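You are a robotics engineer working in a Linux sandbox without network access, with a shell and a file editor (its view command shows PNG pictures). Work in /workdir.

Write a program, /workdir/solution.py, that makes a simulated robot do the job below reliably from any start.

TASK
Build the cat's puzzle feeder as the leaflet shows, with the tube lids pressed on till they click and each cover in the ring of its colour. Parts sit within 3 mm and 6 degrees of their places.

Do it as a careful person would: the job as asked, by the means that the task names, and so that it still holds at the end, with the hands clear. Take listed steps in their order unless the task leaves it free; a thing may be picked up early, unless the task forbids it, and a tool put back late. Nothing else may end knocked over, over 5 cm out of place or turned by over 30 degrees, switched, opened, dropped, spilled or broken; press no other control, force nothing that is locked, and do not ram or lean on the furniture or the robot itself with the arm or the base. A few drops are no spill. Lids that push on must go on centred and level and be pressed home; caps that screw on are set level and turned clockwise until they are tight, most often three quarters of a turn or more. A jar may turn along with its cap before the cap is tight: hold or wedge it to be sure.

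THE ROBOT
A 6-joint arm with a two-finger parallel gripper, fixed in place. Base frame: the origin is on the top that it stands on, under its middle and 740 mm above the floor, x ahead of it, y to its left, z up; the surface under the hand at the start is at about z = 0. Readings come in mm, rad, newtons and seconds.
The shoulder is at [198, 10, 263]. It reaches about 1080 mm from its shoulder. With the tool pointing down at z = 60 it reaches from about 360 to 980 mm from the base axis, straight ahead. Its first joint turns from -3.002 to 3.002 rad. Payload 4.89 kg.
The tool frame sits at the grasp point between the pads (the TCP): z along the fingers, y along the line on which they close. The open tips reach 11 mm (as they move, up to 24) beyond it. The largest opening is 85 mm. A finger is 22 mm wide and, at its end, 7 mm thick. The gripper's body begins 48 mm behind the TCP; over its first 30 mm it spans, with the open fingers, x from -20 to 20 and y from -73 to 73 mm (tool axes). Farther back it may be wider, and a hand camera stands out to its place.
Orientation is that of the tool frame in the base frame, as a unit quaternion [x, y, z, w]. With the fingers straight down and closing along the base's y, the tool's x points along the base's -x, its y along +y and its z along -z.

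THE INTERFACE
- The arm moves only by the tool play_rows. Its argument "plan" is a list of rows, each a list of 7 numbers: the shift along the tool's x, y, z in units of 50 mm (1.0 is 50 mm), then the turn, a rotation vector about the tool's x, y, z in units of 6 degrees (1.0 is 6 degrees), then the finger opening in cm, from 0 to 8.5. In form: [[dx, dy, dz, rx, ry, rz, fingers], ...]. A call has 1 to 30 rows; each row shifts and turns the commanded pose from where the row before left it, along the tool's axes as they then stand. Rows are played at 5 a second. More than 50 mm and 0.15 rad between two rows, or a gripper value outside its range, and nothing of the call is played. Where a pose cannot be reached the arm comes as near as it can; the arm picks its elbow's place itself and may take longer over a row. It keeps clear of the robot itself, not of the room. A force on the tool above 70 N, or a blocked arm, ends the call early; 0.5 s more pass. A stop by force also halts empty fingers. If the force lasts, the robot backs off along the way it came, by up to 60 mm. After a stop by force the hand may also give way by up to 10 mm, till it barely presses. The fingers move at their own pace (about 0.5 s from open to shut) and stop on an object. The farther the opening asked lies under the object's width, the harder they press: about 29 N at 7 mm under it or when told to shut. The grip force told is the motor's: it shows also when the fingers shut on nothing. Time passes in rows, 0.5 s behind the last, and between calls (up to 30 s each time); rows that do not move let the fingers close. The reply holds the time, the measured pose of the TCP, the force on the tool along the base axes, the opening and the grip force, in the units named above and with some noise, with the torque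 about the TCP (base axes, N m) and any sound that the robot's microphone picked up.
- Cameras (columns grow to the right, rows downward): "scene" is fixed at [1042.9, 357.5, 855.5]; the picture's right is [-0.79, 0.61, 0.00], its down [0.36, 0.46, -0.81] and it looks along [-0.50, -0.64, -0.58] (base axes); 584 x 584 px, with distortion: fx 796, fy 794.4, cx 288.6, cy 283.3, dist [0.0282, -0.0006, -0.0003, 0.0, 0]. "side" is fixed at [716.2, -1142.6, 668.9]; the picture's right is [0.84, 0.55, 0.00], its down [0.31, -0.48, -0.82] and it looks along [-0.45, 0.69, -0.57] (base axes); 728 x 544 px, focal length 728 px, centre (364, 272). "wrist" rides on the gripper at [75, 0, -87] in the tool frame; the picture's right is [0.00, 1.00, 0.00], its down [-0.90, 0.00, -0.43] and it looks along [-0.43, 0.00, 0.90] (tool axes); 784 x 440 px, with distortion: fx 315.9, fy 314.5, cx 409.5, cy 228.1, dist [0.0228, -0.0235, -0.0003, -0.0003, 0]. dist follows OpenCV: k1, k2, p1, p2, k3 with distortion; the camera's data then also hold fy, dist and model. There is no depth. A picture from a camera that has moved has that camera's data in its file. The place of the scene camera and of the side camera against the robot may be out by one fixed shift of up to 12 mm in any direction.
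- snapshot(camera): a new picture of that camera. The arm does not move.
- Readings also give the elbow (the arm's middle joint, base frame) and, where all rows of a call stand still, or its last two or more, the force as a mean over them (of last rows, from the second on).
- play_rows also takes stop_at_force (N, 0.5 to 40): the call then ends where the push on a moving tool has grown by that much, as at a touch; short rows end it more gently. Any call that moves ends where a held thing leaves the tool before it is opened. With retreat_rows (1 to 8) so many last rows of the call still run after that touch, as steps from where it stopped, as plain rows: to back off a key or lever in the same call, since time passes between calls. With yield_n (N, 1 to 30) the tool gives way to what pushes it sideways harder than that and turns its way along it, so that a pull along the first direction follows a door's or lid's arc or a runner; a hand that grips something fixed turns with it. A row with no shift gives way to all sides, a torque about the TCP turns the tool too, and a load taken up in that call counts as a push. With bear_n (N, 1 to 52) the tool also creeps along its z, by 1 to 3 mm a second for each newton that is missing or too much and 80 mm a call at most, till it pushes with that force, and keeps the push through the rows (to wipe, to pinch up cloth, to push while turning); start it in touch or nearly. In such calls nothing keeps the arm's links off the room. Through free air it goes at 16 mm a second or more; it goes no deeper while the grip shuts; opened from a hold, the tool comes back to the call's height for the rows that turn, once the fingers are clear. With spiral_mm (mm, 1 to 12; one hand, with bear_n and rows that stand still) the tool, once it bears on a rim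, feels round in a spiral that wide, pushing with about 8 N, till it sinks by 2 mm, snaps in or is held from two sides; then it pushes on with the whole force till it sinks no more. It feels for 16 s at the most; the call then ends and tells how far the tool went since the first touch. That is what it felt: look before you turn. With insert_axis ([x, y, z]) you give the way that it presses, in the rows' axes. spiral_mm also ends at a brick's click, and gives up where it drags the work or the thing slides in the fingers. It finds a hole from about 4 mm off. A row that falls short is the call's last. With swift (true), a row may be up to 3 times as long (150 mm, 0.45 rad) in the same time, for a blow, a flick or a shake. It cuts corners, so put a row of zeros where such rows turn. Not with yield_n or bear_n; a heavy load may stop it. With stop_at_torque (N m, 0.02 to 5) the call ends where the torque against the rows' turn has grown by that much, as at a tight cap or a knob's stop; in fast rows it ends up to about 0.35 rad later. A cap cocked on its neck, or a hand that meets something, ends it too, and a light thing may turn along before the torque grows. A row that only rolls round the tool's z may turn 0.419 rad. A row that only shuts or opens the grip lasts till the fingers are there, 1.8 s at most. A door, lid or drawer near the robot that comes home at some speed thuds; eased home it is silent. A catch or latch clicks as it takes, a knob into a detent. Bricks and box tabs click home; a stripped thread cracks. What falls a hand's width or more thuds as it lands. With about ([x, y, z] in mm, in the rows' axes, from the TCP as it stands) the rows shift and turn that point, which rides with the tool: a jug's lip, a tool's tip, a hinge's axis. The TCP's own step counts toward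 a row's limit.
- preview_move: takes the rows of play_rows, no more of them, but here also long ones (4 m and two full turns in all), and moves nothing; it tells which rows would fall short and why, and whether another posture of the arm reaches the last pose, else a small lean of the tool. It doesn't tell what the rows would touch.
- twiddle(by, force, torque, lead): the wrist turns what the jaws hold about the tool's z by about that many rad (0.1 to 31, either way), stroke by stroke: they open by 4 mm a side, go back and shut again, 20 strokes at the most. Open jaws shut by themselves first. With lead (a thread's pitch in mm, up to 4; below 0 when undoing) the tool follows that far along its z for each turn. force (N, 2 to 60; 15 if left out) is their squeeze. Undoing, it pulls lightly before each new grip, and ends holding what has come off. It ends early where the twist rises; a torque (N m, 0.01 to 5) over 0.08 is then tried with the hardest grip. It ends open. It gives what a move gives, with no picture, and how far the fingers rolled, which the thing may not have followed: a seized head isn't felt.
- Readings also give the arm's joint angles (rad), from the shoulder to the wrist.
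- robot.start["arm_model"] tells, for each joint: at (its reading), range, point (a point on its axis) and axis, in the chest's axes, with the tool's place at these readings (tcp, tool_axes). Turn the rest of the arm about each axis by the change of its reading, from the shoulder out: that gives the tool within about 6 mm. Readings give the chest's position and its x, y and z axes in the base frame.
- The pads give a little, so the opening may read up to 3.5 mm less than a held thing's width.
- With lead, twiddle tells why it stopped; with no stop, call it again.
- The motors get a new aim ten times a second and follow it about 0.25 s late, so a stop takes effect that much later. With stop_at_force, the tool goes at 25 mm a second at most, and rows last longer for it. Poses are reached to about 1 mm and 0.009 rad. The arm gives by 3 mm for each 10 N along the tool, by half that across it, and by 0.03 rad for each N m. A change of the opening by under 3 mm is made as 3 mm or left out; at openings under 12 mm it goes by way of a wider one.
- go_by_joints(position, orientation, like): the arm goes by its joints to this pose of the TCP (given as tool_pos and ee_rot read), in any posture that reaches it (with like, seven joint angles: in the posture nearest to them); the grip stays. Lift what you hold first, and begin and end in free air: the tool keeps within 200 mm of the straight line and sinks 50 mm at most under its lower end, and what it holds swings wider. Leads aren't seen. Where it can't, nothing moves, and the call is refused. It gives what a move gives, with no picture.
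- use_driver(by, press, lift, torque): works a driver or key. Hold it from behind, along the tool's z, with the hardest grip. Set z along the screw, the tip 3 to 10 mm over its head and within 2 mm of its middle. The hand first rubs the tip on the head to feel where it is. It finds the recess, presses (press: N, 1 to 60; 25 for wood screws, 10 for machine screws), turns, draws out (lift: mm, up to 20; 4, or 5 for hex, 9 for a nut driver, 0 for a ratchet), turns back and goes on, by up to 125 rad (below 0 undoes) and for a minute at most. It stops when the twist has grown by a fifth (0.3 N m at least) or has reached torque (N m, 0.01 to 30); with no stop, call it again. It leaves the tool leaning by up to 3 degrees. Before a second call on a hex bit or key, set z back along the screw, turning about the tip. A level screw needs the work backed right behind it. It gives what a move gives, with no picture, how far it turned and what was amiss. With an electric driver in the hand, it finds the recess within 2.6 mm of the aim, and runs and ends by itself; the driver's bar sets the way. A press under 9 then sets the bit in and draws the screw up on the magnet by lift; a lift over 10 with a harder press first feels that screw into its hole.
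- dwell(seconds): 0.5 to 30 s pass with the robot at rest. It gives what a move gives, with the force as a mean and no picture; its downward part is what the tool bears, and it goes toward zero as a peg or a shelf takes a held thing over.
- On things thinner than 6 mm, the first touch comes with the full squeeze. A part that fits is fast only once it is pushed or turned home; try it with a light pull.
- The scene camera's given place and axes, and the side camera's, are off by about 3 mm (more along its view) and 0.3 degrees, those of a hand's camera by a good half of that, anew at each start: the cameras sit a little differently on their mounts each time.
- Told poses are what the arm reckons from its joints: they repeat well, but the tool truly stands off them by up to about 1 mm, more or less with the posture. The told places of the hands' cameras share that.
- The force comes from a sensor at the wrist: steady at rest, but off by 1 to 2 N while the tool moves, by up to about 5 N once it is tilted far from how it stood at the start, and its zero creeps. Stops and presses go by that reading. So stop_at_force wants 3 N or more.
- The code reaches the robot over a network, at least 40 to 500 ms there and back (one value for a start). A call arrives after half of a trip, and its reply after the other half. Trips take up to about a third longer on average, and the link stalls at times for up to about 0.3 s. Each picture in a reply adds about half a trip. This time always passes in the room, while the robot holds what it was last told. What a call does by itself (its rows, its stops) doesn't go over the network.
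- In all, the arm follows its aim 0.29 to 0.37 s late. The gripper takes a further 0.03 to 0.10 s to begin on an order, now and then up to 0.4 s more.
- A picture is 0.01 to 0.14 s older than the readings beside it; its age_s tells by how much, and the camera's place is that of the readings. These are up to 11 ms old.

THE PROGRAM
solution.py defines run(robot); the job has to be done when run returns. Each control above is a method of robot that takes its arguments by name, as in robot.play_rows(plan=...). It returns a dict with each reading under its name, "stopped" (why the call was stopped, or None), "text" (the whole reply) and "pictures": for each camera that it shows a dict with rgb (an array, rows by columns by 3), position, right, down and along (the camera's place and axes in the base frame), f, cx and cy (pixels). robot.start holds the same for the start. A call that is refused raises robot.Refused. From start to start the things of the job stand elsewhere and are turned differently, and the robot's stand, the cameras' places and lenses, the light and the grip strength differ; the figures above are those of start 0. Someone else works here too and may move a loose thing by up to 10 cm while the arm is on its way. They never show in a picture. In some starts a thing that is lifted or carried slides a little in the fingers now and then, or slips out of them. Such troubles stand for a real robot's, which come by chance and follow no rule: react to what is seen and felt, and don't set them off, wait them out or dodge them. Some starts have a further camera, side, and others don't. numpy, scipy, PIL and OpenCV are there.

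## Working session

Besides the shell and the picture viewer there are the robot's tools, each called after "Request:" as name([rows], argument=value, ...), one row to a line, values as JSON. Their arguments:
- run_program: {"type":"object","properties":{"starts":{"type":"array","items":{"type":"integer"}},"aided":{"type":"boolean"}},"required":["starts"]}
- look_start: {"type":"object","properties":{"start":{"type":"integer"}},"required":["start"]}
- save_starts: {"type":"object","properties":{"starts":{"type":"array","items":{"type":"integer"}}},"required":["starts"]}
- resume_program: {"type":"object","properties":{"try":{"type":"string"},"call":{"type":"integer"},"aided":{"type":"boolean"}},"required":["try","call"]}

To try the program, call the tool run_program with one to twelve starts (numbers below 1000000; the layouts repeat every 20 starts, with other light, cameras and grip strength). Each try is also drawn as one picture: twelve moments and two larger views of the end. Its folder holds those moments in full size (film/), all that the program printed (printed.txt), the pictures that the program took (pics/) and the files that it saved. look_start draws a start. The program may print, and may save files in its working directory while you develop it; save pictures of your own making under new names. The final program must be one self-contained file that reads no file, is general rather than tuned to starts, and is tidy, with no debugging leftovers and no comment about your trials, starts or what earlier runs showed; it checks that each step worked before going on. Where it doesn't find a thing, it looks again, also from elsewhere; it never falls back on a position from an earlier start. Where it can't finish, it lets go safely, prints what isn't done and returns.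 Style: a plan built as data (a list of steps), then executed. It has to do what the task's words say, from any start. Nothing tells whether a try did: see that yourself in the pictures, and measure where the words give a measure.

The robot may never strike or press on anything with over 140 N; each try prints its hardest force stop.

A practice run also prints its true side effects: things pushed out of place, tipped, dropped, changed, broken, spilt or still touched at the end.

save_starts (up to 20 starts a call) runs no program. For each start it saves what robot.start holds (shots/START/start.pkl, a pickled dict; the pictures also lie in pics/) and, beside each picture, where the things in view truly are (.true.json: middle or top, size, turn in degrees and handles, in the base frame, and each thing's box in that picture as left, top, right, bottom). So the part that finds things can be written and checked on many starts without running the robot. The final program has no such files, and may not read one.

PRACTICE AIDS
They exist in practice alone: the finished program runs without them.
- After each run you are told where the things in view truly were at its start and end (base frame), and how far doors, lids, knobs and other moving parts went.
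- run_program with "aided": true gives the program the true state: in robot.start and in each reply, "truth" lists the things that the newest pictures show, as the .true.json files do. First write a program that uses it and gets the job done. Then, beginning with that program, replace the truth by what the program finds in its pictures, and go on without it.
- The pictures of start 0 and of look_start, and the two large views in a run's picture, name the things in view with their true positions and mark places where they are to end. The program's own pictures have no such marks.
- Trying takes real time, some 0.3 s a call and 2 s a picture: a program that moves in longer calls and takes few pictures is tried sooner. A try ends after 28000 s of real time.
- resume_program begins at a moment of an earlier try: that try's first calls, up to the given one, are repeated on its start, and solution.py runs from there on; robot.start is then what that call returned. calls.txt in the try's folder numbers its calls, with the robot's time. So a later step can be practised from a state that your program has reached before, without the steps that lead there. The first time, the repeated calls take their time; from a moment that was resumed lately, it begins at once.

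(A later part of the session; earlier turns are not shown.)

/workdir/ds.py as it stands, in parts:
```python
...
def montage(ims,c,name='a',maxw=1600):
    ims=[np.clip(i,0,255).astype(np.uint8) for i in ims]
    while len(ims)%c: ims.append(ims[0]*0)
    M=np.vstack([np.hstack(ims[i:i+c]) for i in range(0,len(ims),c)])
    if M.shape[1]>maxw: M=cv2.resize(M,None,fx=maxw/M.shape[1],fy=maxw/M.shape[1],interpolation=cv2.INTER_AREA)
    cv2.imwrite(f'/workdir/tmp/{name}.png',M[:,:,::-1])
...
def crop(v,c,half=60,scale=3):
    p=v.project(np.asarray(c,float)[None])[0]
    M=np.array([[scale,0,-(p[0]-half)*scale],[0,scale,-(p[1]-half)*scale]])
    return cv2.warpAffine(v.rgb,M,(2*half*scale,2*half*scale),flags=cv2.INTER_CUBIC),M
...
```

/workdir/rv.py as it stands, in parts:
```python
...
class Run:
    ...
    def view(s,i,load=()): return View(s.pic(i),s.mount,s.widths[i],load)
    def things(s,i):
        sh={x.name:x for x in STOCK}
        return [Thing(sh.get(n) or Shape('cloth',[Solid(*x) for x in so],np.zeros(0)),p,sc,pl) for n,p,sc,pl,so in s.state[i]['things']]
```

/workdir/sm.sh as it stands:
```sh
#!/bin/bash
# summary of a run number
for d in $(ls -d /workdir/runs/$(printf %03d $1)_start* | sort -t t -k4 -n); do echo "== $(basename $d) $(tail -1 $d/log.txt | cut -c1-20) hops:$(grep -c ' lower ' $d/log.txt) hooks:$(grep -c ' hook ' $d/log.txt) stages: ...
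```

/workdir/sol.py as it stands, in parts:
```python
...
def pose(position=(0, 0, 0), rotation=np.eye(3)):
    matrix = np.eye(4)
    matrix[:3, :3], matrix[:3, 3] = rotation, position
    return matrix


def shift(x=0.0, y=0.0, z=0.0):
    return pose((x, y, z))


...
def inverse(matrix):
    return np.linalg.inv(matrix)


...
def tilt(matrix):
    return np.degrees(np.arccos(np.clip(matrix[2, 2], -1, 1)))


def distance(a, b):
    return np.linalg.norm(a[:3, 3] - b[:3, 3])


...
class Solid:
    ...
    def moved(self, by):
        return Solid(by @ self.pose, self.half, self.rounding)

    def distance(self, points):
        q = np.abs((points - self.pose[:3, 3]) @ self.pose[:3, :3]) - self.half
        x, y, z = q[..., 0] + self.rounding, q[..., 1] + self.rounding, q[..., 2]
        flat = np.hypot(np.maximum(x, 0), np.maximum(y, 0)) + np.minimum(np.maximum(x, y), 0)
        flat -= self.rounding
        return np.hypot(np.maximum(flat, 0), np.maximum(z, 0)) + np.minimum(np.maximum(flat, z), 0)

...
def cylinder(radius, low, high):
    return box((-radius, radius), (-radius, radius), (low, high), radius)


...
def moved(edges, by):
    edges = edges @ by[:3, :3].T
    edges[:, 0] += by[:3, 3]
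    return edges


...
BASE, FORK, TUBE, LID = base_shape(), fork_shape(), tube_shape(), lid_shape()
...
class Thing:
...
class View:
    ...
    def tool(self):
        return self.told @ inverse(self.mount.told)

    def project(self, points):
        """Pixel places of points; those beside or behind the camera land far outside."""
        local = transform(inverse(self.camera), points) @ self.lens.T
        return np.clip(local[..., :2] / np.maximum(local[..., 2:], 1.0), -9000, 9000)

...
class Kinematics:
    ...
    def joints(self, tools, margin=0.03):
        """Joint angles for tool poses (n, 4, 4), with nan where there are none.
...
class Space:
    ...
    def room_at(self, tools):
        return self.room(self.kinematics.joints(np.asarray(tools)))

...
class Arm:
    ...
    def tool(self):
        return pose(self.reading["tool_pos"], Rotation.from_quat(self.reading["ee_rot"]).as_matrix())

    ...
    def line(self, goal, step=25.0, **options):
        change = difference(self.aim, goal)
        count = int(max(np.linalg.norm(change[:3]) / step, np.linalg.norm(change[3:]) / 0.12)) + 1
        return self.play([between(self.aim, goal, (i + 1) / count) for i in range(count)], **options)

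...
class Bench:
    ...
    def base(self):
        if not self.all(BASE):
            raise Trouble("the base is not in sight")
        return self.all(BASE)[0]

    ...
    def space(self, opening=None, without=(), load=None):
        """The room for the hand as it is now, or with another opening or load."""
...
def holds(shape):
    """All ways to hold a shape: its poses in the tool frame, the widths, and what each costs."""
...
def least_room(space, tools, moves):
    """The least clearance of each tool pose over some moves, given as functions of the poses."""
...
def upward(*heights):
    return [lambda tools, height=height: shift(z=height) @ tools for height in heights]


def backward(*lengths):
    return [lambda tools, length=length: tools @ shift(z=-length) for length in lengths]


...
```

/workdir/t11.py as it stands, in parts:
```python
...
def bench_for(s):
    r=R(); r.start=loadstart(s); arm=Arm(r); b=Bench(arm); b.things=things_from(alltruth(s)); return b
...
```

Request:
run_program(starts=[6,10,11,12,13,17], aided=true)

```text
start 6: the program ran to its end; ended at 892 s after 445 calls; force stops 0; side effects: none; picture: runs/021_start6/film.png
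truly, at the start (base frame, mm): puzzle feeder base middle [340.0, -538.0, 12.0], turned 92.0 degrees; bamboo fork middle [198.0, -885.0, 58.0], turned 38.0 degrees; bamboo fork middle [326.0, -863.0, 64.0], turned 83.0 degrees; bamboo fork middle [333.0, -804.0, 64.0], turned 83.0 degrees; bamboo fork middle [482.0, -653.0, 58.0], turned -149.0 degrees; treat tube middle [537.0, -225.0, 39.0], turned -153.0 degrees; treat tube middle [307.0, -265.0, 45.0], turned 90.0 degrees; treat tube middle [234.0, -264.0, 39.0], turned 141.0 degrees; blue well cover middle [211.0, -609.0, 20.0], turned -1.0 degrees; red well cover middle [423.0, -759.0, 26.0], turned 83.0 degrees; green well cover middle [268.0, -735.0, 22.0], turned 25.0 degrees; tube lid middle [526.0, -353.0, 7.0], turned 4.0 degrees; tube lid middle [380.0, -340.0, 19.0], turned -123.0 degrees; tube lid middle [373.0, -127.0, 15.0], turned -86.0 degrees; feeder tube board middle [345.0, -265.0, 6.0], turned 90.0 degrees
truly, at the end (base frame, mm): puzzle feeder base middle [340.0, -538.0, 12.0], turned 92.0 degrees; bamboo fork middle [298.0, -447.0, 64.0], turned 92.0 degrees; bamboo fork middle [299.0, -509.0, 64.0], turned 91.0 degrees; bamboo fork middle [303.0, -632.0, 64.0], turned 91.0 degrees; bamboo fork middle [301.0, -571.0, 64.0], turned -88.0 degrees; treat tube middle [299.0, -477.0, 93.0], turned -88.0 degrees; treat tube middle [301.0, -601.0, 93.0], turned 92.0 degrees; treat tube middle [300.0, -539.0, 93.0], turned -89.0 degrees; blue well cover middle [384.0, -616.0, 37.0], turned 0.0 degrees; red well cover middle [383.0, -536.0, 37.0], turned 100.0 degrees; green well cover middle [381.0, -459.0, 37.0], turned 41.0 degrees; tube lid middle [300.0, -539.0, 128.0], turned 49.0 degrees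; tube lid middle [301.0, -601.0, 128.0], turned -77.0 degrees; tube lid middle [299.0, -477.0, 128.0], turned 95.0 degrees; feeder tube board middle [345.0, -265.0, 6.0], turned 90.0 degrees
the fork slipped out

start 10: the program ran to its end; ended at 817 s after 388 calls; force stops 0; side effects: none; picture: runs/021_start10/film.png
truly, at the start (base frame, mm): puzzle feeder base middle [345.0, -550.0, 12.0], turned 90.0 degrees; bamboo fork middle [175.0, -691.0, 58.0], turned -14.0 degrees; bamboo fork middle [319.0, -865.0, 64.0], turned 87.0 degrees; bamboo fork middle [321.0, -805.0, 64.0], turned 87.0 degrees; bamboo fork middle [484.0, -660.0, 58.0], turned -93.0 degrees; treat tube middle [307.0, -353.0, 45.0], turned 90.0 degrees; treat tube middle [307.0, -265.0, 45.0], turned 90.0 degrees; treat tube middle [136.0, -271.0, 39.0], turned 115.0 degrees; blue well cover middle [195.0, -822.0, 20.0], turned -97.0 degrees; red well cover middle [408.0, -754.0, 26.0], turned 87.0 degrees; green well cover middle [140.0, -975.0, 20.0], turned 37.0 degrees; tube lid middle [494.0, -312.0, 7.0], turned 92.0 degrees; tube lid middle [369.0, -371.0, 19.0], turned -36.0 degrees; tube lid middle [361.0, -143.0, 19.0], turned 119.0 degrees; feeder tube board middle [345.0, -265.0, 6.0], turned 90.0 degrees
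truly, at the end (base frame, mm): puzzle feeder base middle [345.0, -550.0, 12.0], turned 90.0 degrees; bamboo fork middle [305.0, -643.0, 64.0], turned -90.0 degrees; bamboo fork middle [305.0, -457.0, 64.0], turned 90.0 degrees; bamboo fork middle [305.0, -519.0, 64.0], turned 90.0 degrees; bamboo fork middle [305.0, -581.0, 64.0], turned -90.0 degrees; treat tube middle [304.0, -613.0, 93.0], turned 90.0 degrees; treat tube middle [305.0, -549.0, 93.0], turned 90.0 degrees; treat tube middle [305.0, -489.0, 93.0], turned -90.0 degrees; blue well cover middle [387.0, -628.0, 37.0], turned -141.0 degrees; red well cover middle [387.0, -550.0, 37.0], turned 88.0 degrees; green well cover middle [387.0, -472.0, 37.0], turned 22.0 degrees; tube lid middle [305.0, -549.0, 128.0], turned 136.0 degrees; tube lid middle [304.0, -613.0, 128.0], turned 25.0 degrees; tube lid middle [305.0, -489.0, 128.0], turned 165.0 degrees; feeder tube board middle [345.0, -265.0, 6.0], turned 90.0 degrees

start 11: the program ran to its end; ended at 1008 s after 447 calls; force stops 0; side effects: none; picture: runs/021_start11/film.png
truly, at the start (base frame, mm): puzzle feeder base middle [353.0, -500.0, 12.0], turned 96.0 degrees; bamboo fork middle [582.0, -899.0, 58.0], turned 180.0 degrees; bamboo fork middle [305.0, -815.0, 64.0], turned 90.0 degrees; bamboo fork middle [305.0, -755.0, 64.0], turned 90.0 degrees; bamboo fork middle [499.0, -606.0, 58.0], turned -164.0 degrees; treat tube middle [307.0, -303.0, 45.0], turned 90.0 degrees; treat tube middle [307.0, -215.0, 45.0], turned 90.0 degrees; treat tube middle [467.0, -23.0, 39.0], turned 75.0 degrees; blue well cover middle [389.0, -785.0, 26.0], turned 90.0 degrees; red well cover middle [389.0, -700.0, 26.0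], turned 90.0 degrees; green well cover middle [493.0, -927.0, 20.0], turned -88.0 degrees; tube lid middle [389.0, -295.0, 19.0], turned 90.0 degrees; tube lid middle [509.0, -255.0, 7.0], turned -37.0 degrees; tube lid middle [169.0, -151.0, 7.0], turned -56.0 degrees; feeder tube board middle [345.0, -215.0, 6.0], turned 90.0 degrees
truly, at the end (base frame, mm): puzzle feeder base middle [353.0, -500.0, 12.0], turned 96.0 degrees; bamboo fork middle [304.0, -411.0, 64.0], turned 96.0 degrees; bamboo fork middle [310.0, -473.0, 64.0], turned 96.0 degrees; bamboo fork middle [322.0, -596.0, 64.0], turned 96.0 degrees; bamboo fork middle [316.0, -535.0, 64.0], turned 96.0 degrees; treat tube middle [319.0, -565.0, 93.0], turned 96.0 degrees; treat tube middle [313.0, -504.0, 93.0], turned 95.0 degrees; treat tube middle [307.0, -442.0, 93.0], turned 96.0 degrees; blue well cover middle [402.0, -573.0, 37.0], turned 50.0 degrees; red well cover middle [394.0, -496.0, 37.0], turned 97.0 degrees; green well cover middle [388.0, -418.0, 37.0], turned -121.0 degrees; tube lid middle [319.0, -565.0, 128.0], turned 142.0 degrees; tube lid middle [313.0, -504.0, 128.0], turned -7.0 degrees; tube lid middle [307.0, -442.0, 128.0], turned 161.0 degrees; feeder tube board middle [345.0, -215.0, 6.0], turned 90.0 degrees

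start 12: the program ran to its end; ended at 861 s after 388 calls; force stops 0; side effects: none; picture: runs/021_start12/film.png
truly, at the start (base frame, mm): puzzle feeder base middle [360.0, -492.0, 12.0], turned 90.0 degrees; bamboo fork middle [179.0, -610.0, 58.0], turned -133.0 degrees; bamboo fork middle [305.0, -815.0, 64.0], turned 90.0 degrees; bamboo fork middle [305.0, -755.0, 64.0], turned 90.0 degrees; bamboo fork middle [246.0, -607.0, 58.0], turned -29.0 degrees; treat tube middle [328.0, -272.0, 45.0], turned 91.0 degrees; treat tube middle [326.0, -184.0, 45.0], turned 91.0 degrees; treat tube middle [213.0, -349.0, 39.0], turned 73.0 degrees; blue well cover middle [112.0, -805.0, 20.0], turned 56.0 degrees; red well cover middle [389.0, -700.0, 26.0], turned 90.0 degrees; green well cover middle [277.0, -984.0, 20.0], turned -126.0 degrees; tube lid middle [411.0, -195.0, 19.0], turned -125.0 degrees; tube lid middle [530.0, -360.0, 7.0], turned -154.0 degrees; tube lid middle [199.0, -44.0, 7.0], turned -172.0 degrees; puzzle feeder leaflet middle [31.0, -530.0, 133.0], turned 93.0 degrees
truly, at the end (base frame, mm): puzzle feeder base middle [360.0, -492.0, 12.0], turned 90.0 degrees; bamboo fork middle [320.0, -523.0, 64.0], turned -90.0 degrees; bamboo fork middle [319.0, -399.0, 64.0], turned 91.0 degrees; bamboo fork middle [320.0, -461.0, 64.0], turned 91.0 degrees; bamboo fork middle [321.0, -585.0, 64.0], turned -90.0 degrees; treat tube middle [320.0, -493.0, 93.0], turned 90.0 degrees; treat tube middle [319.0, -431.0, 93.0], turned 90.0 degrees; treat tube middle [321.0, -554.0, 93.0], turned 91.0 degrees; blue well cover middle [403.0, -570.0, 37.0], turned 87.0 degrees; red well cover middle [402.0, -491.0, 37.0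], turned 90.0 degrees; green well cover middle [402.0, -413.0, 37.0], turned -170.0 degrees; tube lid middle [320.0, -493.0, 128.0], turned -79.0 degrees; tube lid middle [321.0, -554.0, 128.0], turned -107.0 degrees; tube lid middle [199.0, -44.0, 7.0], turned -172.0 degrees
no lid within reach
no lid within reach
no lid within reach
not done: lid 3

start 13: the program ran to its end; ended at 1187 s after 539 calls; force stops 0; side effects: none; picture: runs/021_start13/film.png
truly, at the start (base frame, mm): puzzle feeder base middle [345.0, -500.0, 12.0], turned 90.0 degrees; bamboo fork middle [214.0, -543.0, 58.0], turned -111.0 degrees; bamboo fork middle [305.0, -815.0, 64.0], turned 90.0 degrees; bamboo fork middle [305.0, -755.0, 64.0], turned 90.0 degrees; bamboo fork middle [483.0, -884.0, 58.0], turned -141.0 degrees; treat tube middle [478.0, -385.0, 39.0], turned -106.0 degrees; treat tube middle [307.0, -215.0, 45.0], turned 90.0 degrees; treat tube middle [307.0, -127.0, 45.0], turned 90.0 degrees; blue well cover middle [231.0, -917.0, 22.0], turned 136.0 degrees; red well cover middle [389.0, -700.0, 26.0], turned 90.0 degrees; green well cover middle [543.0, -560.0, 20.0], turned 141.0 degrees; tube lid middle [489.0, -267.0, 7.0], turned -57.0 degrees; tube lid middle [441.0, -179.0, 16.0], turned 128.0 degrees; tube lid middle [172.0, -180.0, 7.0], turned -24.0 degrees; puzzle feeder leaflet middle [42.0, -483.0, 133.0], turned 85.0 degrees; feeder tube board middle [345.0, -215.0, 6.0], turned 90.0 degrees
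truly, at the end (base frame, mm): puzzle feeder base middle [345.0, -500.0, 12.0], turned 90.0 degrees; bamboo fork middle [305.0, -593.0, 64.0], turned -90.0 degrees; bamboo fork middle [305.0, -469.0, 64.0], turned 90.0 degrees; bamboo fork middle [305.0, -531.0, 64.0], turned 90.0 degrees; bamboo fork middle [305.0, -407.0, 64.0], turned -90.0 degrees; treat tube middle [305.0, -562.0, 93.0], turned -90.0 degrees; treat tube middle [304.0, -501.0, 93.0], turned 90.0 degrees; treat tube middle [305.0, -438.0, 93.0], turned 89.0 degrees; blue well cover middle [387.0, -578.0, 37.0], turned 123.0 degrees; red well cover middle [387.0, -500.0, 37.0], turned 61.0 degrees; green well cover middle [387.0, -422.0, 37.0], turned 81.0 degrees; tube lid middle [305.0, -562.0, 128.0], turned -15.0 degrees; tube lid middle [305.0, -438.0, 128.0], turned 2.0 degrees; tube lid middle [304.0, -501.0, 128.0], turned 157.0 degrees; feeder tube board middle [345.0, -215.0, 6.0], turned 90.0 degrees
the lid slipped out
the lid slipped out
the lid slipped out
no place to set the lid down
no place to set the lid down
no place to set the lid down
no place to set the lid down

start 17: the program ran to its end; ended at 942 s after 434 calls; force stops 0; side effects: none; picture: runs/021_start17/film.png
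truly, at the start (base frame, mm): puzzle feeder base middle [316.0, -552.0, 12.0], turned 101.0 degrees; bamboo fork middle [171.0, -875.0, 58.0], turned 72.0 degrees; bamboo fork middle [305.0, -865.0, 64.0], turned 90.0 degrees; bamboo fork middle [305.0, -805.0, 64.0], turned 90.0 degrees; bamboo fork middle [139.0, -931.0, 58.0], turned -119.0 degrees; treat tube middle [325.0, -320.0, 45.0], turned 90.0 degrees; treat tube middle [324.0, -232.0, 45.0], turned 90.0 degrees; treat tube middle [192.0, -252.0, 19.0], turned -131.0 degrees; blue well cover middle [503.0, -767.0, 20.0], turned -109.0 degrees; red well cover middle [389.0, -750.0, 26.0], turned 90.0 degrees; green well cover middle [535.0, -913.0, 20.0], turned 156.0 degrees; tube lid middle [485.0, -416.0, 7.0], turned 145.0 degrees; tube lid middle [400.0, -294.0, 19.0], turned -84.0 degrees; tube lid middle [432.0, -82.0, 13.0], turned 134.0 degrees; puzzle feeder leaflet middle [48.0, -573.0, 133.0], turned 98.0 degrees
truly, at the end (base frame, mm): puzzle feeder base middle [316.0, -552.0, 12.0], turned 101.0 degrees; bamboo fork middle [271.0, -528.0, 64.0], turned 101.0 degrees; bamboo fork middle [282.0, -590.0, 64.0], turned 101.0 degrees; bamboo fork middle [293.0, -651.0, 64.0], turned 101.0 degrees; bamboo fork middle [260.0, -468.0, 64.0], turned -79.0 degrees; treat tube middle [288.0, -620.0, 93.0], turned 100.0 degrees; treat tube middle [276.0, -559.0, 93.0], turned 102.0 degrees; treat tube middle [266.0, -498.0, 93.0], turned 101.0 degrees; blue well cover middle [371.0, -621.0, 37.0], turned -158.0 degrees; red well cover middle [358.0, -544.0, 37.0], turned 86.0 degrees; green well cover middle [343.0, -468.0, 37.0], turned 109.0 degrees; tube lid middle [288.0, -620.0, 128.0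], turned -175.0 degrees; tube lid middle [276.0, -559.0, 128.0], turned -37.0 degrees; tube lid middle [266.0, -498.0, 128.0], turned -34.0 degrees; feeder tube board middle [362.0, -232.0, 6.0], turned 90.0 degrees
```

```bash
cd /workdir && cp -r src tmp/src_021 && ./sm.sh 21 120 9; grep "found lid\|lid(19\|lid(20" runs/021_start12/log.txt | cut -c1-170 | head -5; grep -v "measure \(base\|board\|leaflet\|.* cover\|fork\|tube\)\|confirms\| push " runs/021_start13/log.txt | sed -n '/STEP lid 2 1/,/STEP green/p' | cut -c1-150 | head -75
```

```text
== 021_start10  816.5  118 p113 END hops:10 hooks:4 stages:1
== 021_start11 1007.4  121 p132 END hops:10 hooks:4 stages:3
 775.7  108 p101 in hand 0.32 SLID [-6.58 -0.32  3.55] [-0.01 -0.31 -0.15]
 780.5  108 p102 in hand 0.44 SLID [ 2.25 -0.35 -2.11] [  0.06 -30.57  -0.08]
== 021_start12  861.3  124 p129 END hops:10 hooks:2 stages:0
 593.2  103 p087 TROUBLE no lid within reach
 640.4  108 p096 TROUBLE no lid within reach
 689.8  113 p105 TROUBLE no lid within reach
== 021_start13 1186.8  161 p163 END hops:10 hooks:4 stages:6
 553.3   99 p079 TROUBLE the lid slipped out
 648.5  106 p090 TROUBLE the lid slipped out
 762.1  114 p104 TROUBLE the lid slipped out
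 820.5  130 p111 in hand 0.57 SLID [-0.16  0.05  5.74] [ 0.01  9.54 -0.16]
 828.2  130 p112 in hand 0.71 SLID [0.39 0.44 2.04] [ 0.01  9.1  -0.13]
 884.1  142 p119 in hand 0.57 SLID [ 1.76 -0.02  1.24] [ 0.08 11.44 -0.66]
 884.1  142 p119 TROUBLE no place to set the lid down
 884.1  142 p120 in hand 0.58 SLID [ 1.71 -0.02  0.8 ] [ 0.11 10.72 -0.91]
 884.1  142 p120 TROUBLE no place to set the lid down
== 021_start17  941.6  169 p127 END hops:10 hooks:3 stages:5
 759.6  157 p102 in hand 0.32 SLID [-6.44  0.12  3.78] [-0.05 -0.13 -0.34]
 764.4  157 p103 in hand 0.33 SLID [-6.55  0.16  3.95] [-0.07 -0.08 -0.3 ]
== 021_start6  891.6  124 p127 END hops:10 hooks:4 stages:2
 121.3   68 p018 TROUBLE the fork slipped out
  42.5   44 p009 found lid lid(409.7 -195.9 12.9 y-0.0 t0.0 s0.88) lid(198.7 -44.4 1.1 y0.0 t0.0 s0.85) lid(529.4 -360.5 0.4 y0.0 t0.0 s0.84)
 593.2  103 p087 measure lid(198.7 -44.4 1.1 y0.0 t0.0 s0.85) lid(198.5 -45.5 2.2 y0.0 t0.0 s0.82) 4
 640.4  107 p096 measure lid(198.5 -45.5 2.2 y0.0 t0.0 s0.82) lid(195.8 -44.9 0.3 y0.0 t0.0 s0.81) 5
 689.8  113 p105 measure lid(195.8 -44.9 0.3 y0.0 t0.0 s0.81) lid(196.1 -45.3 0.8 y-0.0 t0.0 s0.80) 5
 499.4   96 p072 STEP lid 2 1
 510.3   97 p074 measure lid(437.0 -179.4 10.6 y0.4 t29.3 s0.85) lid(437.5 -179.4 11.0 y0.4 t29.7 s0.81) 2
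 510.3   97 p074 grip lid(437.5 -179.4 11.0 y0.4 t29.7 s0.81) lean 29.66 rel 0.00 hold [ 0.   -0.   24.19]
 517.5   97 p074 closed 43.20 [-1.2  -0.11  0.36]
 519.4   97 p075 in hand 0.71  [ 0.64  0.34 -0.24] [-0.01 -0.17  0.33]
 519.4   97 p075 stage at [ 560. -180.    0.] 0.00
 522.9   97 p076 in hand 0.77  [ 0.62  0.43 -0.08] [ 0.01 -0.68  0.32]
 529.6   97 p076 set down 0.05
 541.8   98 p078 measure lid(172.5 -179.9 1.3 y-0.0 t0.0 s0.79) lid(172.3 -180.1 0.4 y-0.0 t0.0 s0.80) 2
 541.8   98 p078 grip lid(172.3 -180.1 0.4 y-0.0 t0.0 s0.80) lean 30.00 rel 30.00 hold [11.5  -0.   23.12]
 549.1   98 p078 closed 43.20 [-1.57  0.    0.41]
 551.0   99 p079 in hand 0.67  [0.34 0.12 0.07] [0.03 0.16 0.03]
 551.0   99 p079 stage at [ 540. -360.    0.] 0.00
 553.3   99 p079 STOPPED stopped in row 4: the held thing left the tool; the commanded pose is now the measured one [ 200.2 -216.5  121.7]
 553.3   99 p079 TROUBLE the lid slipped out
 584.7  103 p083 found lid lid(175.8 -184.7 0.3 y-0.0 t0.0 s0.80)
 584.7  103 p083 STEP lid 2 2
 597.4  104 p085 measure lid(175.8 -184.7 0.3 y-0.0 t0.0 s0.80) lid(176.5 -185.3 0.3 y-0.0 t0.0 s0.80) 2
 597.4  104 p085 grip lid(176.5 -185.3 0.3 y-0.0 t0.0 s0.80) lean 30.00 rel 30.00 hold [11.5  -0.   23.12]
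 604.6  104 p085 closed 44.00 [-0.11  0.4  -0.12]
 606.5  104 p086 in hand 0.67  [ 0.08  0.25 -0.35] [0.03 0.33 0.3 ]
 606.5  104 p086 stage at [ 560. -320.    0.] 0.00
 618.0  104 p087 in hand 0.72  [-0.2   0.45  0.08] [ 0.05  0.06 -0.38]
 624.8  104 p087 set down 0.10
 636.1  105 p089 measure lid(559.6 -319.6 0.0 y30.2 t0.0 s0.80) lid(559.1 -319.3 -0.7 y30.2 t0.0 s0.83) 2
 636.1  105 p089 grip lid(559.1 -319.3 -0.7 y30.2 t0.0 s0.83) lean 0.00 rel 0.00 hold [ 0.   -0.   24.19]
 643.3  105 p089 closed 42.80 [-0.23 -0.65  0.32]
 645.2  106 p090 in hand 0.72  [ 0.88  0.37 -1.22] [-0.03 -0.61  0.04]
 648.5  106 p090 STOPPED stopped in row 9: the held thing left the tool; the commanded pose is now the measured one [ 484.2 -379.6   87.5]
 648.5  106 p090 TROUBLE the lid slipped out
 672.0  109 p094 found lid lid(499.3 -363.7 0.5 y-0.0 t0.0 s0.86)
 672.0  109 p094 in seat tube 3 [0.38 0.   0.74] 0.01 0.17
 672.0  110 p094 measure lid(304.8 -561.4 121.9 y43.9 t0.0 s0.69) lid(304.9 -561.6 122.5 y43.8 t0.0 s0.71) 2
 672.0  110 p094 in seat lid 1 [ 0.29 -0.08  0.64] 0.00 0.00
 672.0  110 p094 STEP lid 2 3
 685.9  111 p096 measure lid(499.3 -363.7 0.5 y-0.0 t0.0 s0.86) lid(499.3 -364.0 -0.4 y0.0 t0.0 s0.81) 2
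 685.9  111 p096 grip lid(499.3 -364.0 -0.4 y0.0 t0.0 s0.81) lean 0.00 rel 0.00 hold [ 0.   -0.   24.19]
 693.1  111 p096 closed 43.60 [-0.68  0.28  0.11]
 695.0  111 p097 in hand 0.75  [ 0.87  0.3  -0.78] [-0.01 -0.58  0.15]
 703.8  111 p098 in hand 0.49  [ 0.73  0.36 -0.54] [-0.03 -0.99  0.22]
 707.9  112 p099 in hand 0.60  [ 0.7   0.36 -0.56] [-0.01 -1.13  0.23]
 716.5  112 p099 hook 4 [-0.25 -0.09] [-0.08 -0.46  1.55] [-1.4  0.6  1.7] False
 726.2  112 p099 press [-0.07  0.05  1.09] False
 737.5  113 p101 measure lid(304.7 -500.3 122.0 y119.8 t0.0 s0.81) lid(304.1 -500.3 122.0 y119.8 t0.0 s0.70) 2
 737.5  113 p101 in seat lid 2 [-0.57  0.31  0.08] 0.00 0.00
 737.5  113 p101 STEP lid 3 1
 749.6  114 p103 measure lid(560.3 -179.6 0.0 y0.1 t0.0 s0.81) lid(559.9 -179.7 -0.8 y0.1 t0.0 s0.84) 2
 749.6  114 p103 grip lid(559.9 -179.7 -0.8 y0.1 t0.0 s0.84) lean 0.00 rel 0.00 hold [ 0.    0.   24.19]
 757.5  114 p103 closed 42.80 [-0.46 -0.85  0.6 ]
 759.4  114 p104 in hand 0.70  [ 0.35  0.36 -1.09] [ 0.01 -0.36  0.12]
 762.1  114 p104 STOPPED stopped in row 6: the held thing left the tool; the commanded pose is now the measured one [ 512.9 -242.1   87.4]
 762.1  114 p104 TROUBLE the lid slipped out
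 785.4  116 p108 found lid lid(510.8 -157.4 13.3 y-0.2 t180.0 s0.80)
 785.4  116 p108 STEP lid 3 2
 807.3  125 p110 measure lid(510.8 -157.4 13.3 y-0.2 t180.0 s0.80) lid(512.4 -157.6 13.0 y-0.2 t180.0 s0.66) 2
 807.3  129 p110 grip lid(512.4 -157.6 13.0 y-0.2 t180.0 s0.66) lean 52.50 rel 127.50 hold [ 4.33  0.   15.26]
 818.6  129 p110 closed 43.20 [-0.11 -0.11 -0.06]
 820.5  130 p111 in hand 0.57 SLID [-0.16  0.05  5.74] [ 0.01  9.54 -0.16]
 820.5  130 p111 stage at [ 560.   -160.     18.45] 60.00
 828.2  130 p112 in hand 0.71 SLID [0.39 0.44 2.04] [ 0.01  9.1  -0.13]
 835.0  130 p112 set down 2.03
 854.6  131 p116 found lid lid(596.3 -132.6 12.6 y-0.3 t180.0 s0.83)
 871.6  138 p118 measure lid(596.3 -132.6 12.6 y-0.3 t180.0 s0.83) lid(596.6 -133.6 12.9 y-0.3 t180.0 s0.73) 2
 871.6  142 p118 grip lid(596.6 -133.6 12.9 y-0.3 t180.0 s0.73) lean 52.50 rel 127.50 hold [ 4.33  0.   15.26]
 882.2  142 p118 closed 42.80 [-0.5  -0.16  0.12]
 884.1  142 p119 in hand 0.57 SLID [ 1.76 -0.02  1.24] [ 0.08 11.44 -0.66]
 884.1  142 p119 TROUBLE no place to set the lid down
 884.1  142 p119 STEP lid 3 3
 884.1  142 p120 in hand 0.58 SLID [ 1.71 -0.02  0.8 ] [ 0.11 10.72 -0.91]
 884.1  142 p120 TROUBLE no place to set the lid down
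 884.1  142 p120 STEP lid 3 4
 884.1  143 p121 in hand 0.58 SLID [ 1.59 -0.02  0.53] [ 0.11 10.1  -0.93]
 884.1  143 p121 TROUBLE no place to set the lid down
 884.1  143 p121 STEP lid 3 5
 884.1  143 p122 in hand 0.64 SLID [0.97 0.   0.89] [ 0.08  9.35 -0.55]
```

```bash
cd /workdir && export OMP_NUM_THREADS=1 OPENBLAS_NUM_THREADS=1 && grep -v "measure \(base\|board\|leaflet\|.* cover\|fork\|tube\)\|confirms\| push " runs/021_start13/log.txt | sed -n '/STEP lid 3 5/,/STEP green/p' | cut -c1-150 | head -22; cat > t37.py <<'E'
from rv import *
r=Run(21,13); ims=[]
for p in (111,112,119,123,124,125):
    v=r.view(p); st=r.state[p]
    tr=[t for t in st['truth'] if 'lid' in t['name'] and t['centre'][2]<110]
    P=v.tool@st['hold'][1] if st['hold'] else v.tool
    im,M=crop(v,Thing(LID,P).middle,90,3); ims.append(im)
    print(p,tr,'tilt',round(tilt(P)),Thing(LID,P).middle)
montage(ims,3)
E
python3 t37.py
```

```text
 884.1  143 p121 STEP lid 3 5
 884.1  143 p122 in hand 0.64 SLID [0.97 0.   0.89] [ 0.08  9.35 -0.55]
 884.1  143 p122 TROUBLE no place to set the lid down
 884.1  143 p122 STEP lid 3 6
 884.1  144 p123 in hand 0.65 SLID [0.51 0.05 0.99] [ 0.07  8.59 -0.33]
 884.1  144 p123 stage at [ 580.   -140.     18.46] 60.00
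 896.5  144 p124 in hand 0.76 SLID [0.14 0.11 1.43] [0.03 7.84 0.08]
 902.8  144 p124 set down 1.63
 930.0  146 p128 found lid lid(578.8 -122.4 0.2 y1.7 t0.0 s0.88)
 940.3  147 p130 measure lid(578.8 -122.4 0.2 y1.7 t0.0 s0.88) lid(579.0 -122.5 -0.4 y1.7 t0.0 s0.87) 2
 940.3  147 p130 grip lid(579.0 -122.5 -0.4 y1.7 t0.0 s0.87) lean 0.00 rel 0.00 hold [ 0.   -0.   24.19]
 947.5  147 p130 closed 44.00 [ 0.19 -0.34  0.44]
 949.4  147 p131 in hand 0.72  [ 0.61  0.3  -0.38] [-0.01  0.7  -0.05]
 956.0  147 p132 in hand 0.70  [ 0.54  0.34 -0.31] [ 0.    0.85 -0.07]
 960.2  148 p133 in hand 0.68  [ 0.41  0.33 -0.14] [ 0.01  0.49 -0.07]
 968.3  148 p133 hook 3 [0.04 0.21] [-0.26 -0.59  1.02] [-1.1  1.   1.2] False
 977.8  148 p133 press [-0.4  -0.53  1.29] False
 989.0  149 p135 measure lid(304.1 -438.4 122.1 y-15.4 t0.0 s0.87) lid(304.6 -437.9 122.6 y-15.4 t0.0 s0.74) 2
 989.0  149 p135 in seat lid 3 [-0.44 -0.21  0.51] 0.00 0.00
 989.0  149 p135 STEP green cover 1
111 [{'name': 'tube lid', 'centre': [511.0, -157.0, 31.0], 'size': [44.0, 44.0, 13.0], 'yaw': -50.0, 'tilt': 180, 'foot_top_z': [25.0, 38.0]}] tilt 180 [ 512.36 -156.94   31.38]
112 [{'name': 'tube lid', 'centre': [562.0, -158.0, 63.0], 'size': [44.0, 44.0, 13.0], 'yaw': -77.0, 'tilt': 70, 'foot_top_z': [31.0, 94.0]}] tilt 60 [ 564.25 -156.15   61.71]
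119 [{'name': 'tube lid', 'centre': [597.0, -133.0, 31.0], 'size': [44.0, 44.0, 13.0], 'yaw': -12.0, 'tilt': 180, 'foot_top_z': [25.0, 38.0]}] tilt 180 [ 596.76 -133.93   31.25]
123 [{'name': 'tube lid', 'centre': [597.0, -133.0, 31.0], 'size': [44.0, 44.0, 13.0], 'yaw': -12.0, 'tilt': 180, 'foot_top_z': [25.0, 38.0]}] tilt 171 [ 596.87 -135.61   30.28]
124 [{'name': 'tube lid', 'centre': [581.0, -145.0, 60.0], 'size': [44.0, 44.0, 13.0], 'yaw': 20.0, 'tilt': 69, 'foot_top_z': [33.0, 87.0]}] tilt 60 [ 581.06 -144.09   61.4 ]
125 [{'name': 'tube lid', 'centre': [579.0, -123.0, 7.0], 'size': [44.0, 44.0, 13.0], 'yaw': 20.0, 'tilt': 0, 'foot_top_z': [0.0, 13.0]}] tilt 180 [ 652.5  -119.3   242.71]
```

View /workdir/tmp/a.png

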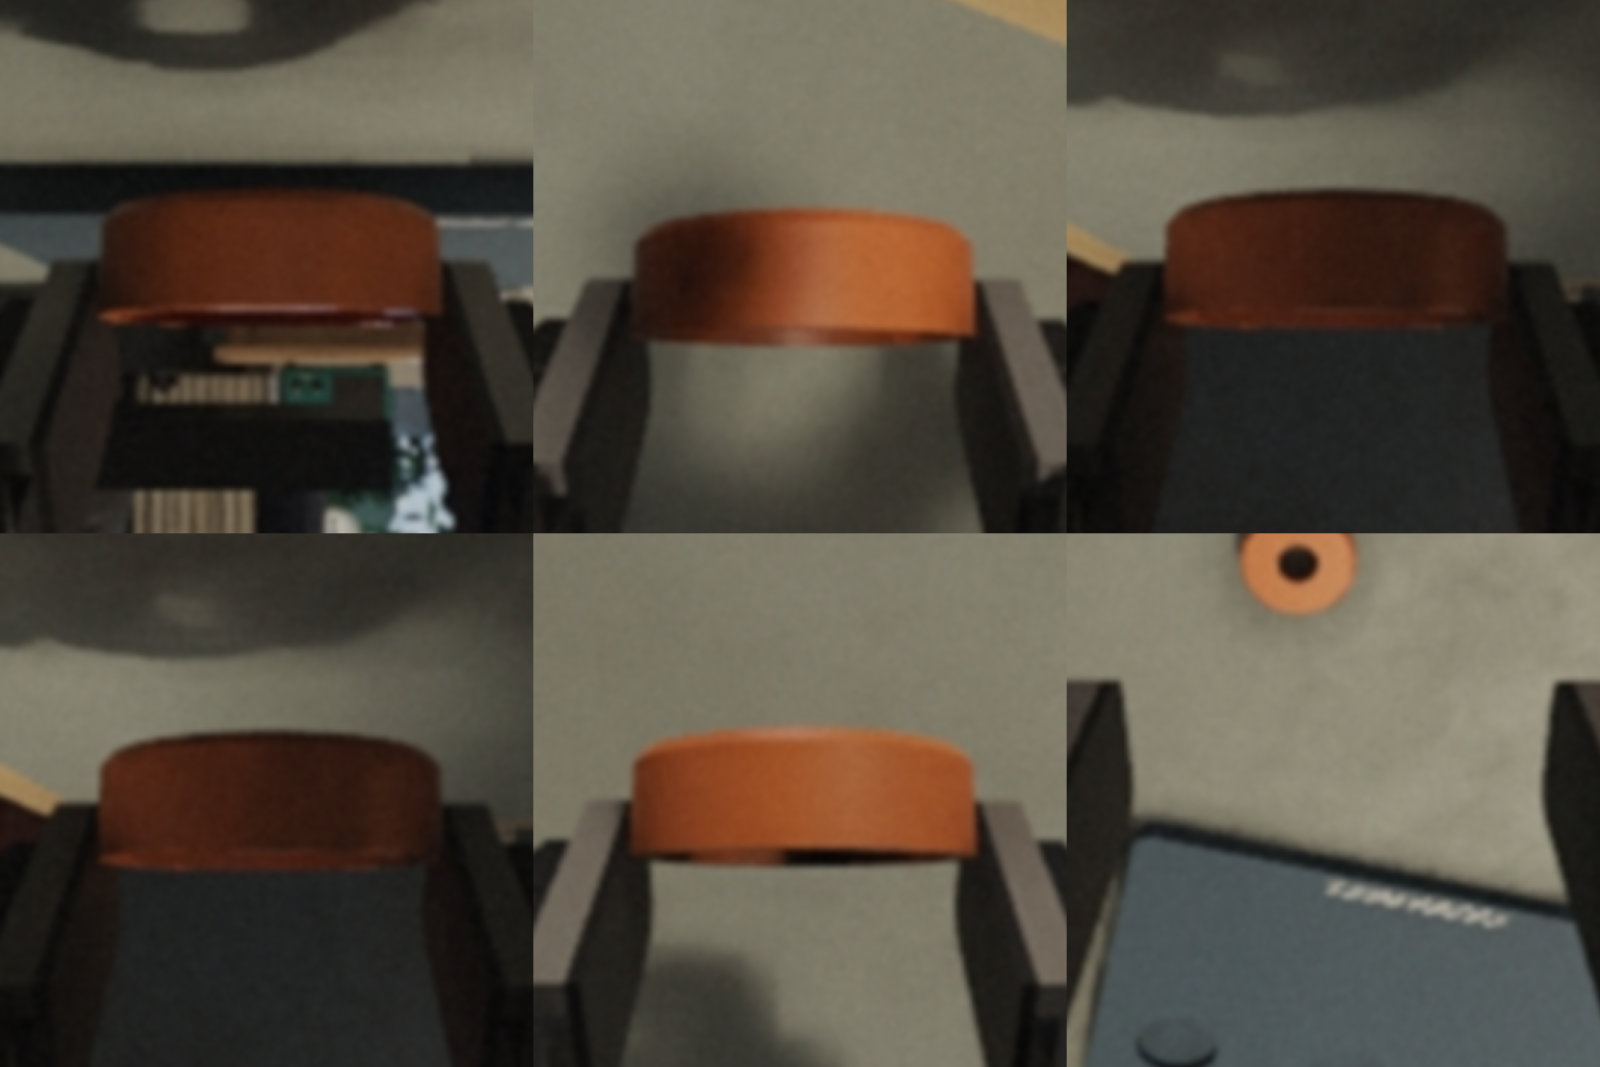

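```bash
cd /workdir && export OMP_NUM_THREADS=1 OPENBLAS_NUM_THREADS=1 && cat t11.py; cat > t37.py <<'E'
from rv import *
r=Run(21,12); ims=[]
T=r.things(87); cl=[t for t in T if t.shape.name=='cloth'][0]
for p in (1,2,3,80):
    v=r.view(p); im=v.rgb.clip(0,255).astype(np.uint8).copy()
    for s in cl.solids:
        a,b=v.project(np.array([s.pose[:3,3]*[1,1,0],s.pose[:3,3]*[1,1,2]])).astype(int); cv2.line(im,tuple(map(int,a)),tuple(map(int,b)),(255,0,0),1)
    ims.append(im)
montage(ims,2)
print([(int(s.pose[0,3]),int(s.pose[1,3]),int(2*s.half[2])) for s in cl.solids])
print([t for t in r.state[2]['truth'] if 'shirt' in t['name'] or 'size' not in t])
E
python3 t37.py
```

```text
from ds import *
from common import load as loadstart
from feas import alltruth
import sys,time
class R: pass
def bench_for(s):
    r=R(); r.start=loadstart(s); arm=Arm(r); b=Bench(arm); b.things=things_from(alltruth(s)); return b
if __name__=='__main__':
  for s in map(int,sys.argv[1:]):
    b=bench_for(s); B=b.base.pose; out=[]; t0=time.time()
    seats={FORK:[B@shift(x,y,6) for x,y in SLOTS],TUBE:[B@shift(x,40,54) for x in (-62,0,62)],LID:[B@shift(x,40,122) for x in (-62,0,62)]}
    for c,w in zip(('blue','red','green'),WELLS): seats[COVERS[c]]=[B@shift(*w,17)]
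    for sh,S in seats.items():
        for seat in S:
            for t in sorted([t for t in b.all(sh) if not t.placed],key=lambda t:distance(t.pose,seat)):
                L=choose_grip(b,t,seat)
                if L: break
            else: out.append('NONE %s %s'%(sh.name,t.pose[:3,3])); t.pose=seat; t.placed=True; continue
            tool=t.pose@inverse(L.hold); lean=180-tilt(tool); rel=180-tilt(L.hold)
            w=b.space(L.width+12).way(b.arm.aim if b.arm.aim[2,3]>300 else shift(z=100)@b.arm.aim,tool@shift(z=-HOVER))
            direct=seating(b,L,seat) is not None
            if lean>1 or not direct or w is None: out.append('%s(%d,%d) lean%d rel%d %s%s'%(sh.name,*t.pose[:2,3],lean,rel,'direct' if direct else 'stage',' NOWAY' if w is None else ''))
            t.pose=seat; t.placed=True; b.arm.aim=shift(z=300)@B@hand(0)
    print(s,'%.0fs'%(time.time()-t0),'; '.join(out),flush=True)
[(240, -10, 42), (270, -10, 42), (300, -10, 42), (210, 20, 42), (240, 20, 61), (270, 20, 85), (300, 20, 61), (330, 20, 42), (210, 50, 42), (240, 50, 85), (270, 50, 104), (300, 50, 85), (330, 50, 61), (360, 50, 42), (210, 80, 42), (240, 80, 85), (270, 80, 61), (300, 80, 42), (330, 80, 42), (360, 80, 42), (180, 110, 42), (210, 110, 61), (240, 110, 42), (270, 110, 42), (180, 140, 42), (210, 140, 42), (180, 170, 42), (210, 170, 42)]
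[{'name': 'teal t-shirt', 'centre': [293.0, 79.0, 34.0], 'corners': [[313.0, 186.0, 13.0], [184.0, 89.0, 9.0], [269.0, -23.0, 2.0], [396.0, 154.0, 6.0]], 'top_z': 120.0, 'own_corners': [[293.0, 148.0, 2.0], [293.0, 91.0, 1.0], [199.0, 50.0, 1.0], [375.0, 138.0, 5.0]], 'lies_open': 0.21, 'neck': [288.0, -12.0, 2.0]}]
```

View /workdir/tmp/a.png

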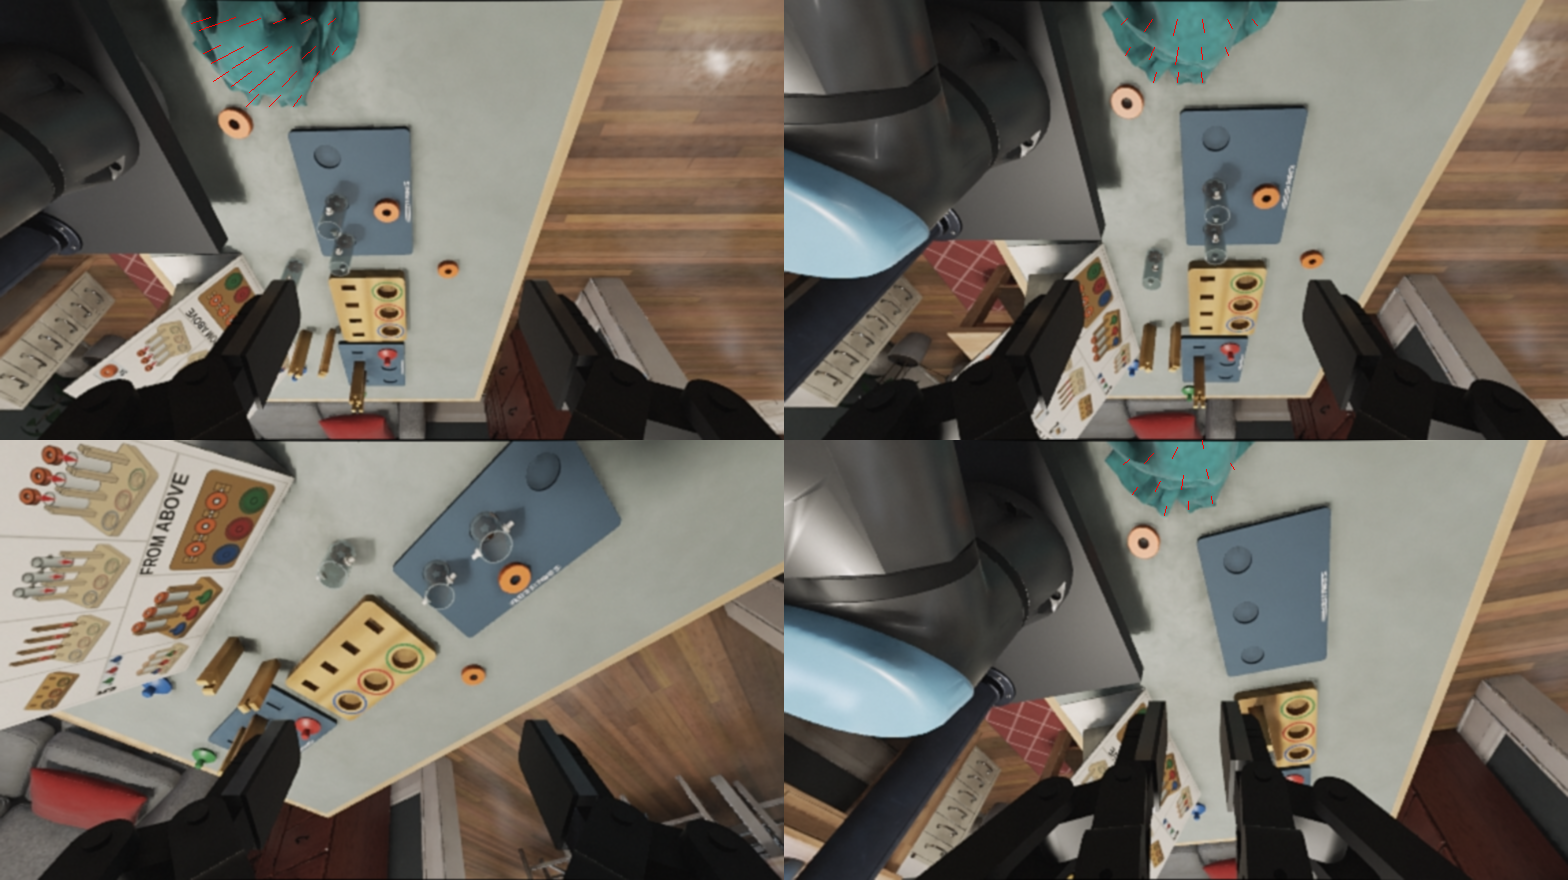

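```bash
cd /workdir && export OMP_NUM_THREADS=1 OPENBLAS_NUM_THREADS=1 && cat > t41.py <<'E'
from rv import *
from t11 import bench_for
r=Run(21,12); b=bench_for(12); T=r.things(87); b.things=T
lid=[t for t in T if t.shape is LID and not t.placed][0]; seat=b.base.pose@shift(62,40,122); K=b.arm.kinematics
poses,widths,costs=holds(LID); tools=lid.pose@inverse(poses)
lean=np.degrees(np.arccos(np.clip(-tools[:,2,2],-1,1))); tools=tools[lean<85]; lean=lean[lean<85]
for lim in (2.775,2.81,2.9):
  K.limits[2,1]=lim
  for cloth in (1,0):
    b.things=[t for t in T if cloth or t.shape.name!='cloth']
    w=b.space(55.3); sh=b.space(43.3,without=[lid])
    r0=w.room_at(tools); r1=least_room(w,tools,backward(0,12,25,40,60)); r2=least_room(sh,tools,upward(0,12,25))
    ok=(r1>1.5)&(r2>1.5)
    print(lim,cloth,(r0>-999).sum(),(r0>1.5).sum(),(r1>1.5).sum(),ok.sum(),sorted(set(lean[r0>1.5].round())), K.joints(tools[r0>1.5])[:,2].min() if (r0>1.5).any() else None)
E
python3 t41.py | sed 's/np.float64//g'; python3 t11.py 0 1 2 3 4 5 6 7 8 9 10 11 12 13 14 15 16 17 18 19
```

```text
2.775 1 1449 0 0 0 [] None
2.775 0 1449 188 188 147 [(37.0), (45.0), (52.0), (60.0), (67.0), (68.0)] 2.3298494697577716
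2.81 1 1623 0 0 0 [] None
2.81 0 1623 215 215 162 [(30.0), (37.0), (45.0), (52.0), (53.0), (60.0), (67.0), (68.0)] 2.3298494697577716
2.9 1 1959 0 0 0 [] None
2.9 0 1959 300 300 210 [(22.0), (30.0), (37.0), (45.0), (52.0), (53.0), (60.0), (67.0), (68.0)] 2.3298494697577716
0 2s tube(308,-116) lean7 rel7 direct; green cover(118,-774) lean22 rel22 direct
1 1s fork(580,-830) lean22 rel22 direct; tube(205,-228) lean7 rel7 direct; lid(182,-141) lean37 rel37 stage
2 1s fork(305,-915) lean15 rel15 direct; fork(134,-952) lean15 rel14 direct; green cover(608,-783) lean15 rel14 direct
3 1s blue cover(133,-831) lean15 rel14 direct
4 1s green cover(177,-990) lean22 rel22 direct
5 1s tube(307,-77) lean7 rel7 stage; lid(250,-50) lean22 rel22 stage
6 1s 
7 1s tube(190,-229) lean7 rel7 direct; lid(171,-69) lean45 rel45 stage
8 1s blue cover(282,-992) lean29 rel30 direct; green cover(389,-870) lean7 rel7 direct
9 1s fork(518,-856) lean15 rel15 direct; tube(236,-165) lean15 rel14 stage; blue cover(331,-937) lean15 rel14 direct
10 1s tube(136,-271) lean7 rel7 stage; green cover(140,-975) lean22 rel22 direct
11 1s fork(582,-899) lean45 rel45 stage; lid(169,-151) lean37 rel37 stage; green cover(493,-927) lean29 rel30 direct
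12 1s lid(199,-44) lean37 rel37 stage; blue cover(112,-805) lean22 rel22 direct; green cover(277,-984) lean22 rel22 direct
13 1s fork(483,-884) lean22 rel22 direct; tube(307,-127) lean7 rel7 direct; lid(172,-180) lean37 rel37 stage; blue cover(231,-917) lean7 rel7 direct
14 1s fork(89,-849) lean7 rel7 direct; fork(153,-936) lean7 rel7 direct; tube(281,-176) lean7 rel7 direct; lid(154,-280) lean7 rel7 direct; green cover(148,-1008) lean30 rel30 direct
15 1s fork(475,-897) lean30 rel30 direct; lid(346,-24) lean7 rel7 direct; blue cover(176,-791) lean7 rel7 direct
16 1s tube(239,-201) lean7 rel7 direct; lid(395,-110) lean7 rel7 direct; green cover(160,-930) lean15 rel14 direct
17 1s fork(305,-865) lean0 rel0 direct NOWAY; fork(171,-875) lean0 rel0 direct NOWAY; fork(139,-931) lean15 rel15 direct NOWAY; tube(325,-320) lean0 rel0 direct NOWAY; tube(221,-277) lean14 rel104 stage NOWAY; tube(324,-232) lean0 rel0 direct NOWAY; lid(485,-416) lean0 rel0 direct NOWAY; lid(400,-294) lean0 rel0 direct NOWAY; lid(432,-82) lean0 rel0 direct NOWAY; blue cover(503,-767) lean0 rel0 direct NOWAY; red cover(389,-750) lean0 rel0 direct NOWAY; green cover(535,-913) lean29 rel30 direct NOWAY
18 1s fork(473,-967) lean52 rel52 stage; green cover(203,-994) lean22 rel22 direct
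19 1s green cover(126,-980) lean22 rel22 direct
```

```bash
cd /workdir && export OMP_NUM_THREADS=1 OPENBLAS_NUM_THREADS=1 && cat > t41.py <<'E'
from rv import *
from t11 import bench_for
r=Run(21,12); b=bench_for(12); T=r.things(87); b.things=T
lid=[t for t in T if t.shape is LID and not t.placed][0]; seat=b.base.pose@shift(62,40,122); K=b.arm.kinematics
poses,widths,costs=holds(LID); tools=lid.pose@inverse(poses)
lean=np.degrees(np.arccos(np.clip(-tools[:,2,2],-1,1))); tools=tools[lean<85]; lean=lean[lean<85]
cl=[t for t in T if t.shape.name=='cloth'][0]; cols=cl.shape.solids
for k,o in ((1,15),(0.7,15),(0.7,30),(0.5,30),(0.4,40)):
    new=[]
    for c in cols:
        h=min(2*c.half[2],k*(c.distance(lid.middle*[1,1,0])-o))
        if h>0: new.append(cylinder(20,0,h).moved(shift(*c.pose[:2,3])))
    cl.shape.solids=new
    w=b.space(55.3); sh=b.space(43.3,without=[lid])
    r0=w.room_at(tools); r1=least_room(w,tools,backward(0,12,25,40,60)); r2=least_room(sh,tools,upward(0,12,25))
    ok=(r1>1.5)&(r2>1.5)
    print(k,o,(r0>-999).sum(),(r0>1.5).sum(),(r1>1.5).sum(),ok.sum(),sorted(set(lean[ok].round())))
cl.shape.solids=[]; w=b.space(55.3); ok=least_room(w,tools,backward(0,12,25,40,60))>1.5
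print(sorted(set(np.degrees(np.arctan2(-tools[ok,1,2],-tools[ok,0,2])).round())))
E
python3 t41.py | sed 's/np.float64//g'
```

```text
1 15 1449 3 3 0 []
0.7 15 1449 28 28 21 [(37.0), (45.0)]
0.7 30 1449 95 95 77 [(37.0), (45.0), (52.0), (60.0), (67.0)]
0.5 30 1449 120 120 97 [(37.0), (45.0), (52.0), (60.0), (67.0)]
0.4 40 1449 132 132 102 [(37.0), (45.0), (52.0), (60.0), (67.0)]
[(-75.0), (-60.0), (-45.0), (-30.0), (-15.0), (0.0), (15.0), (30.0), (45.0), (60.0), (75.0)]
```

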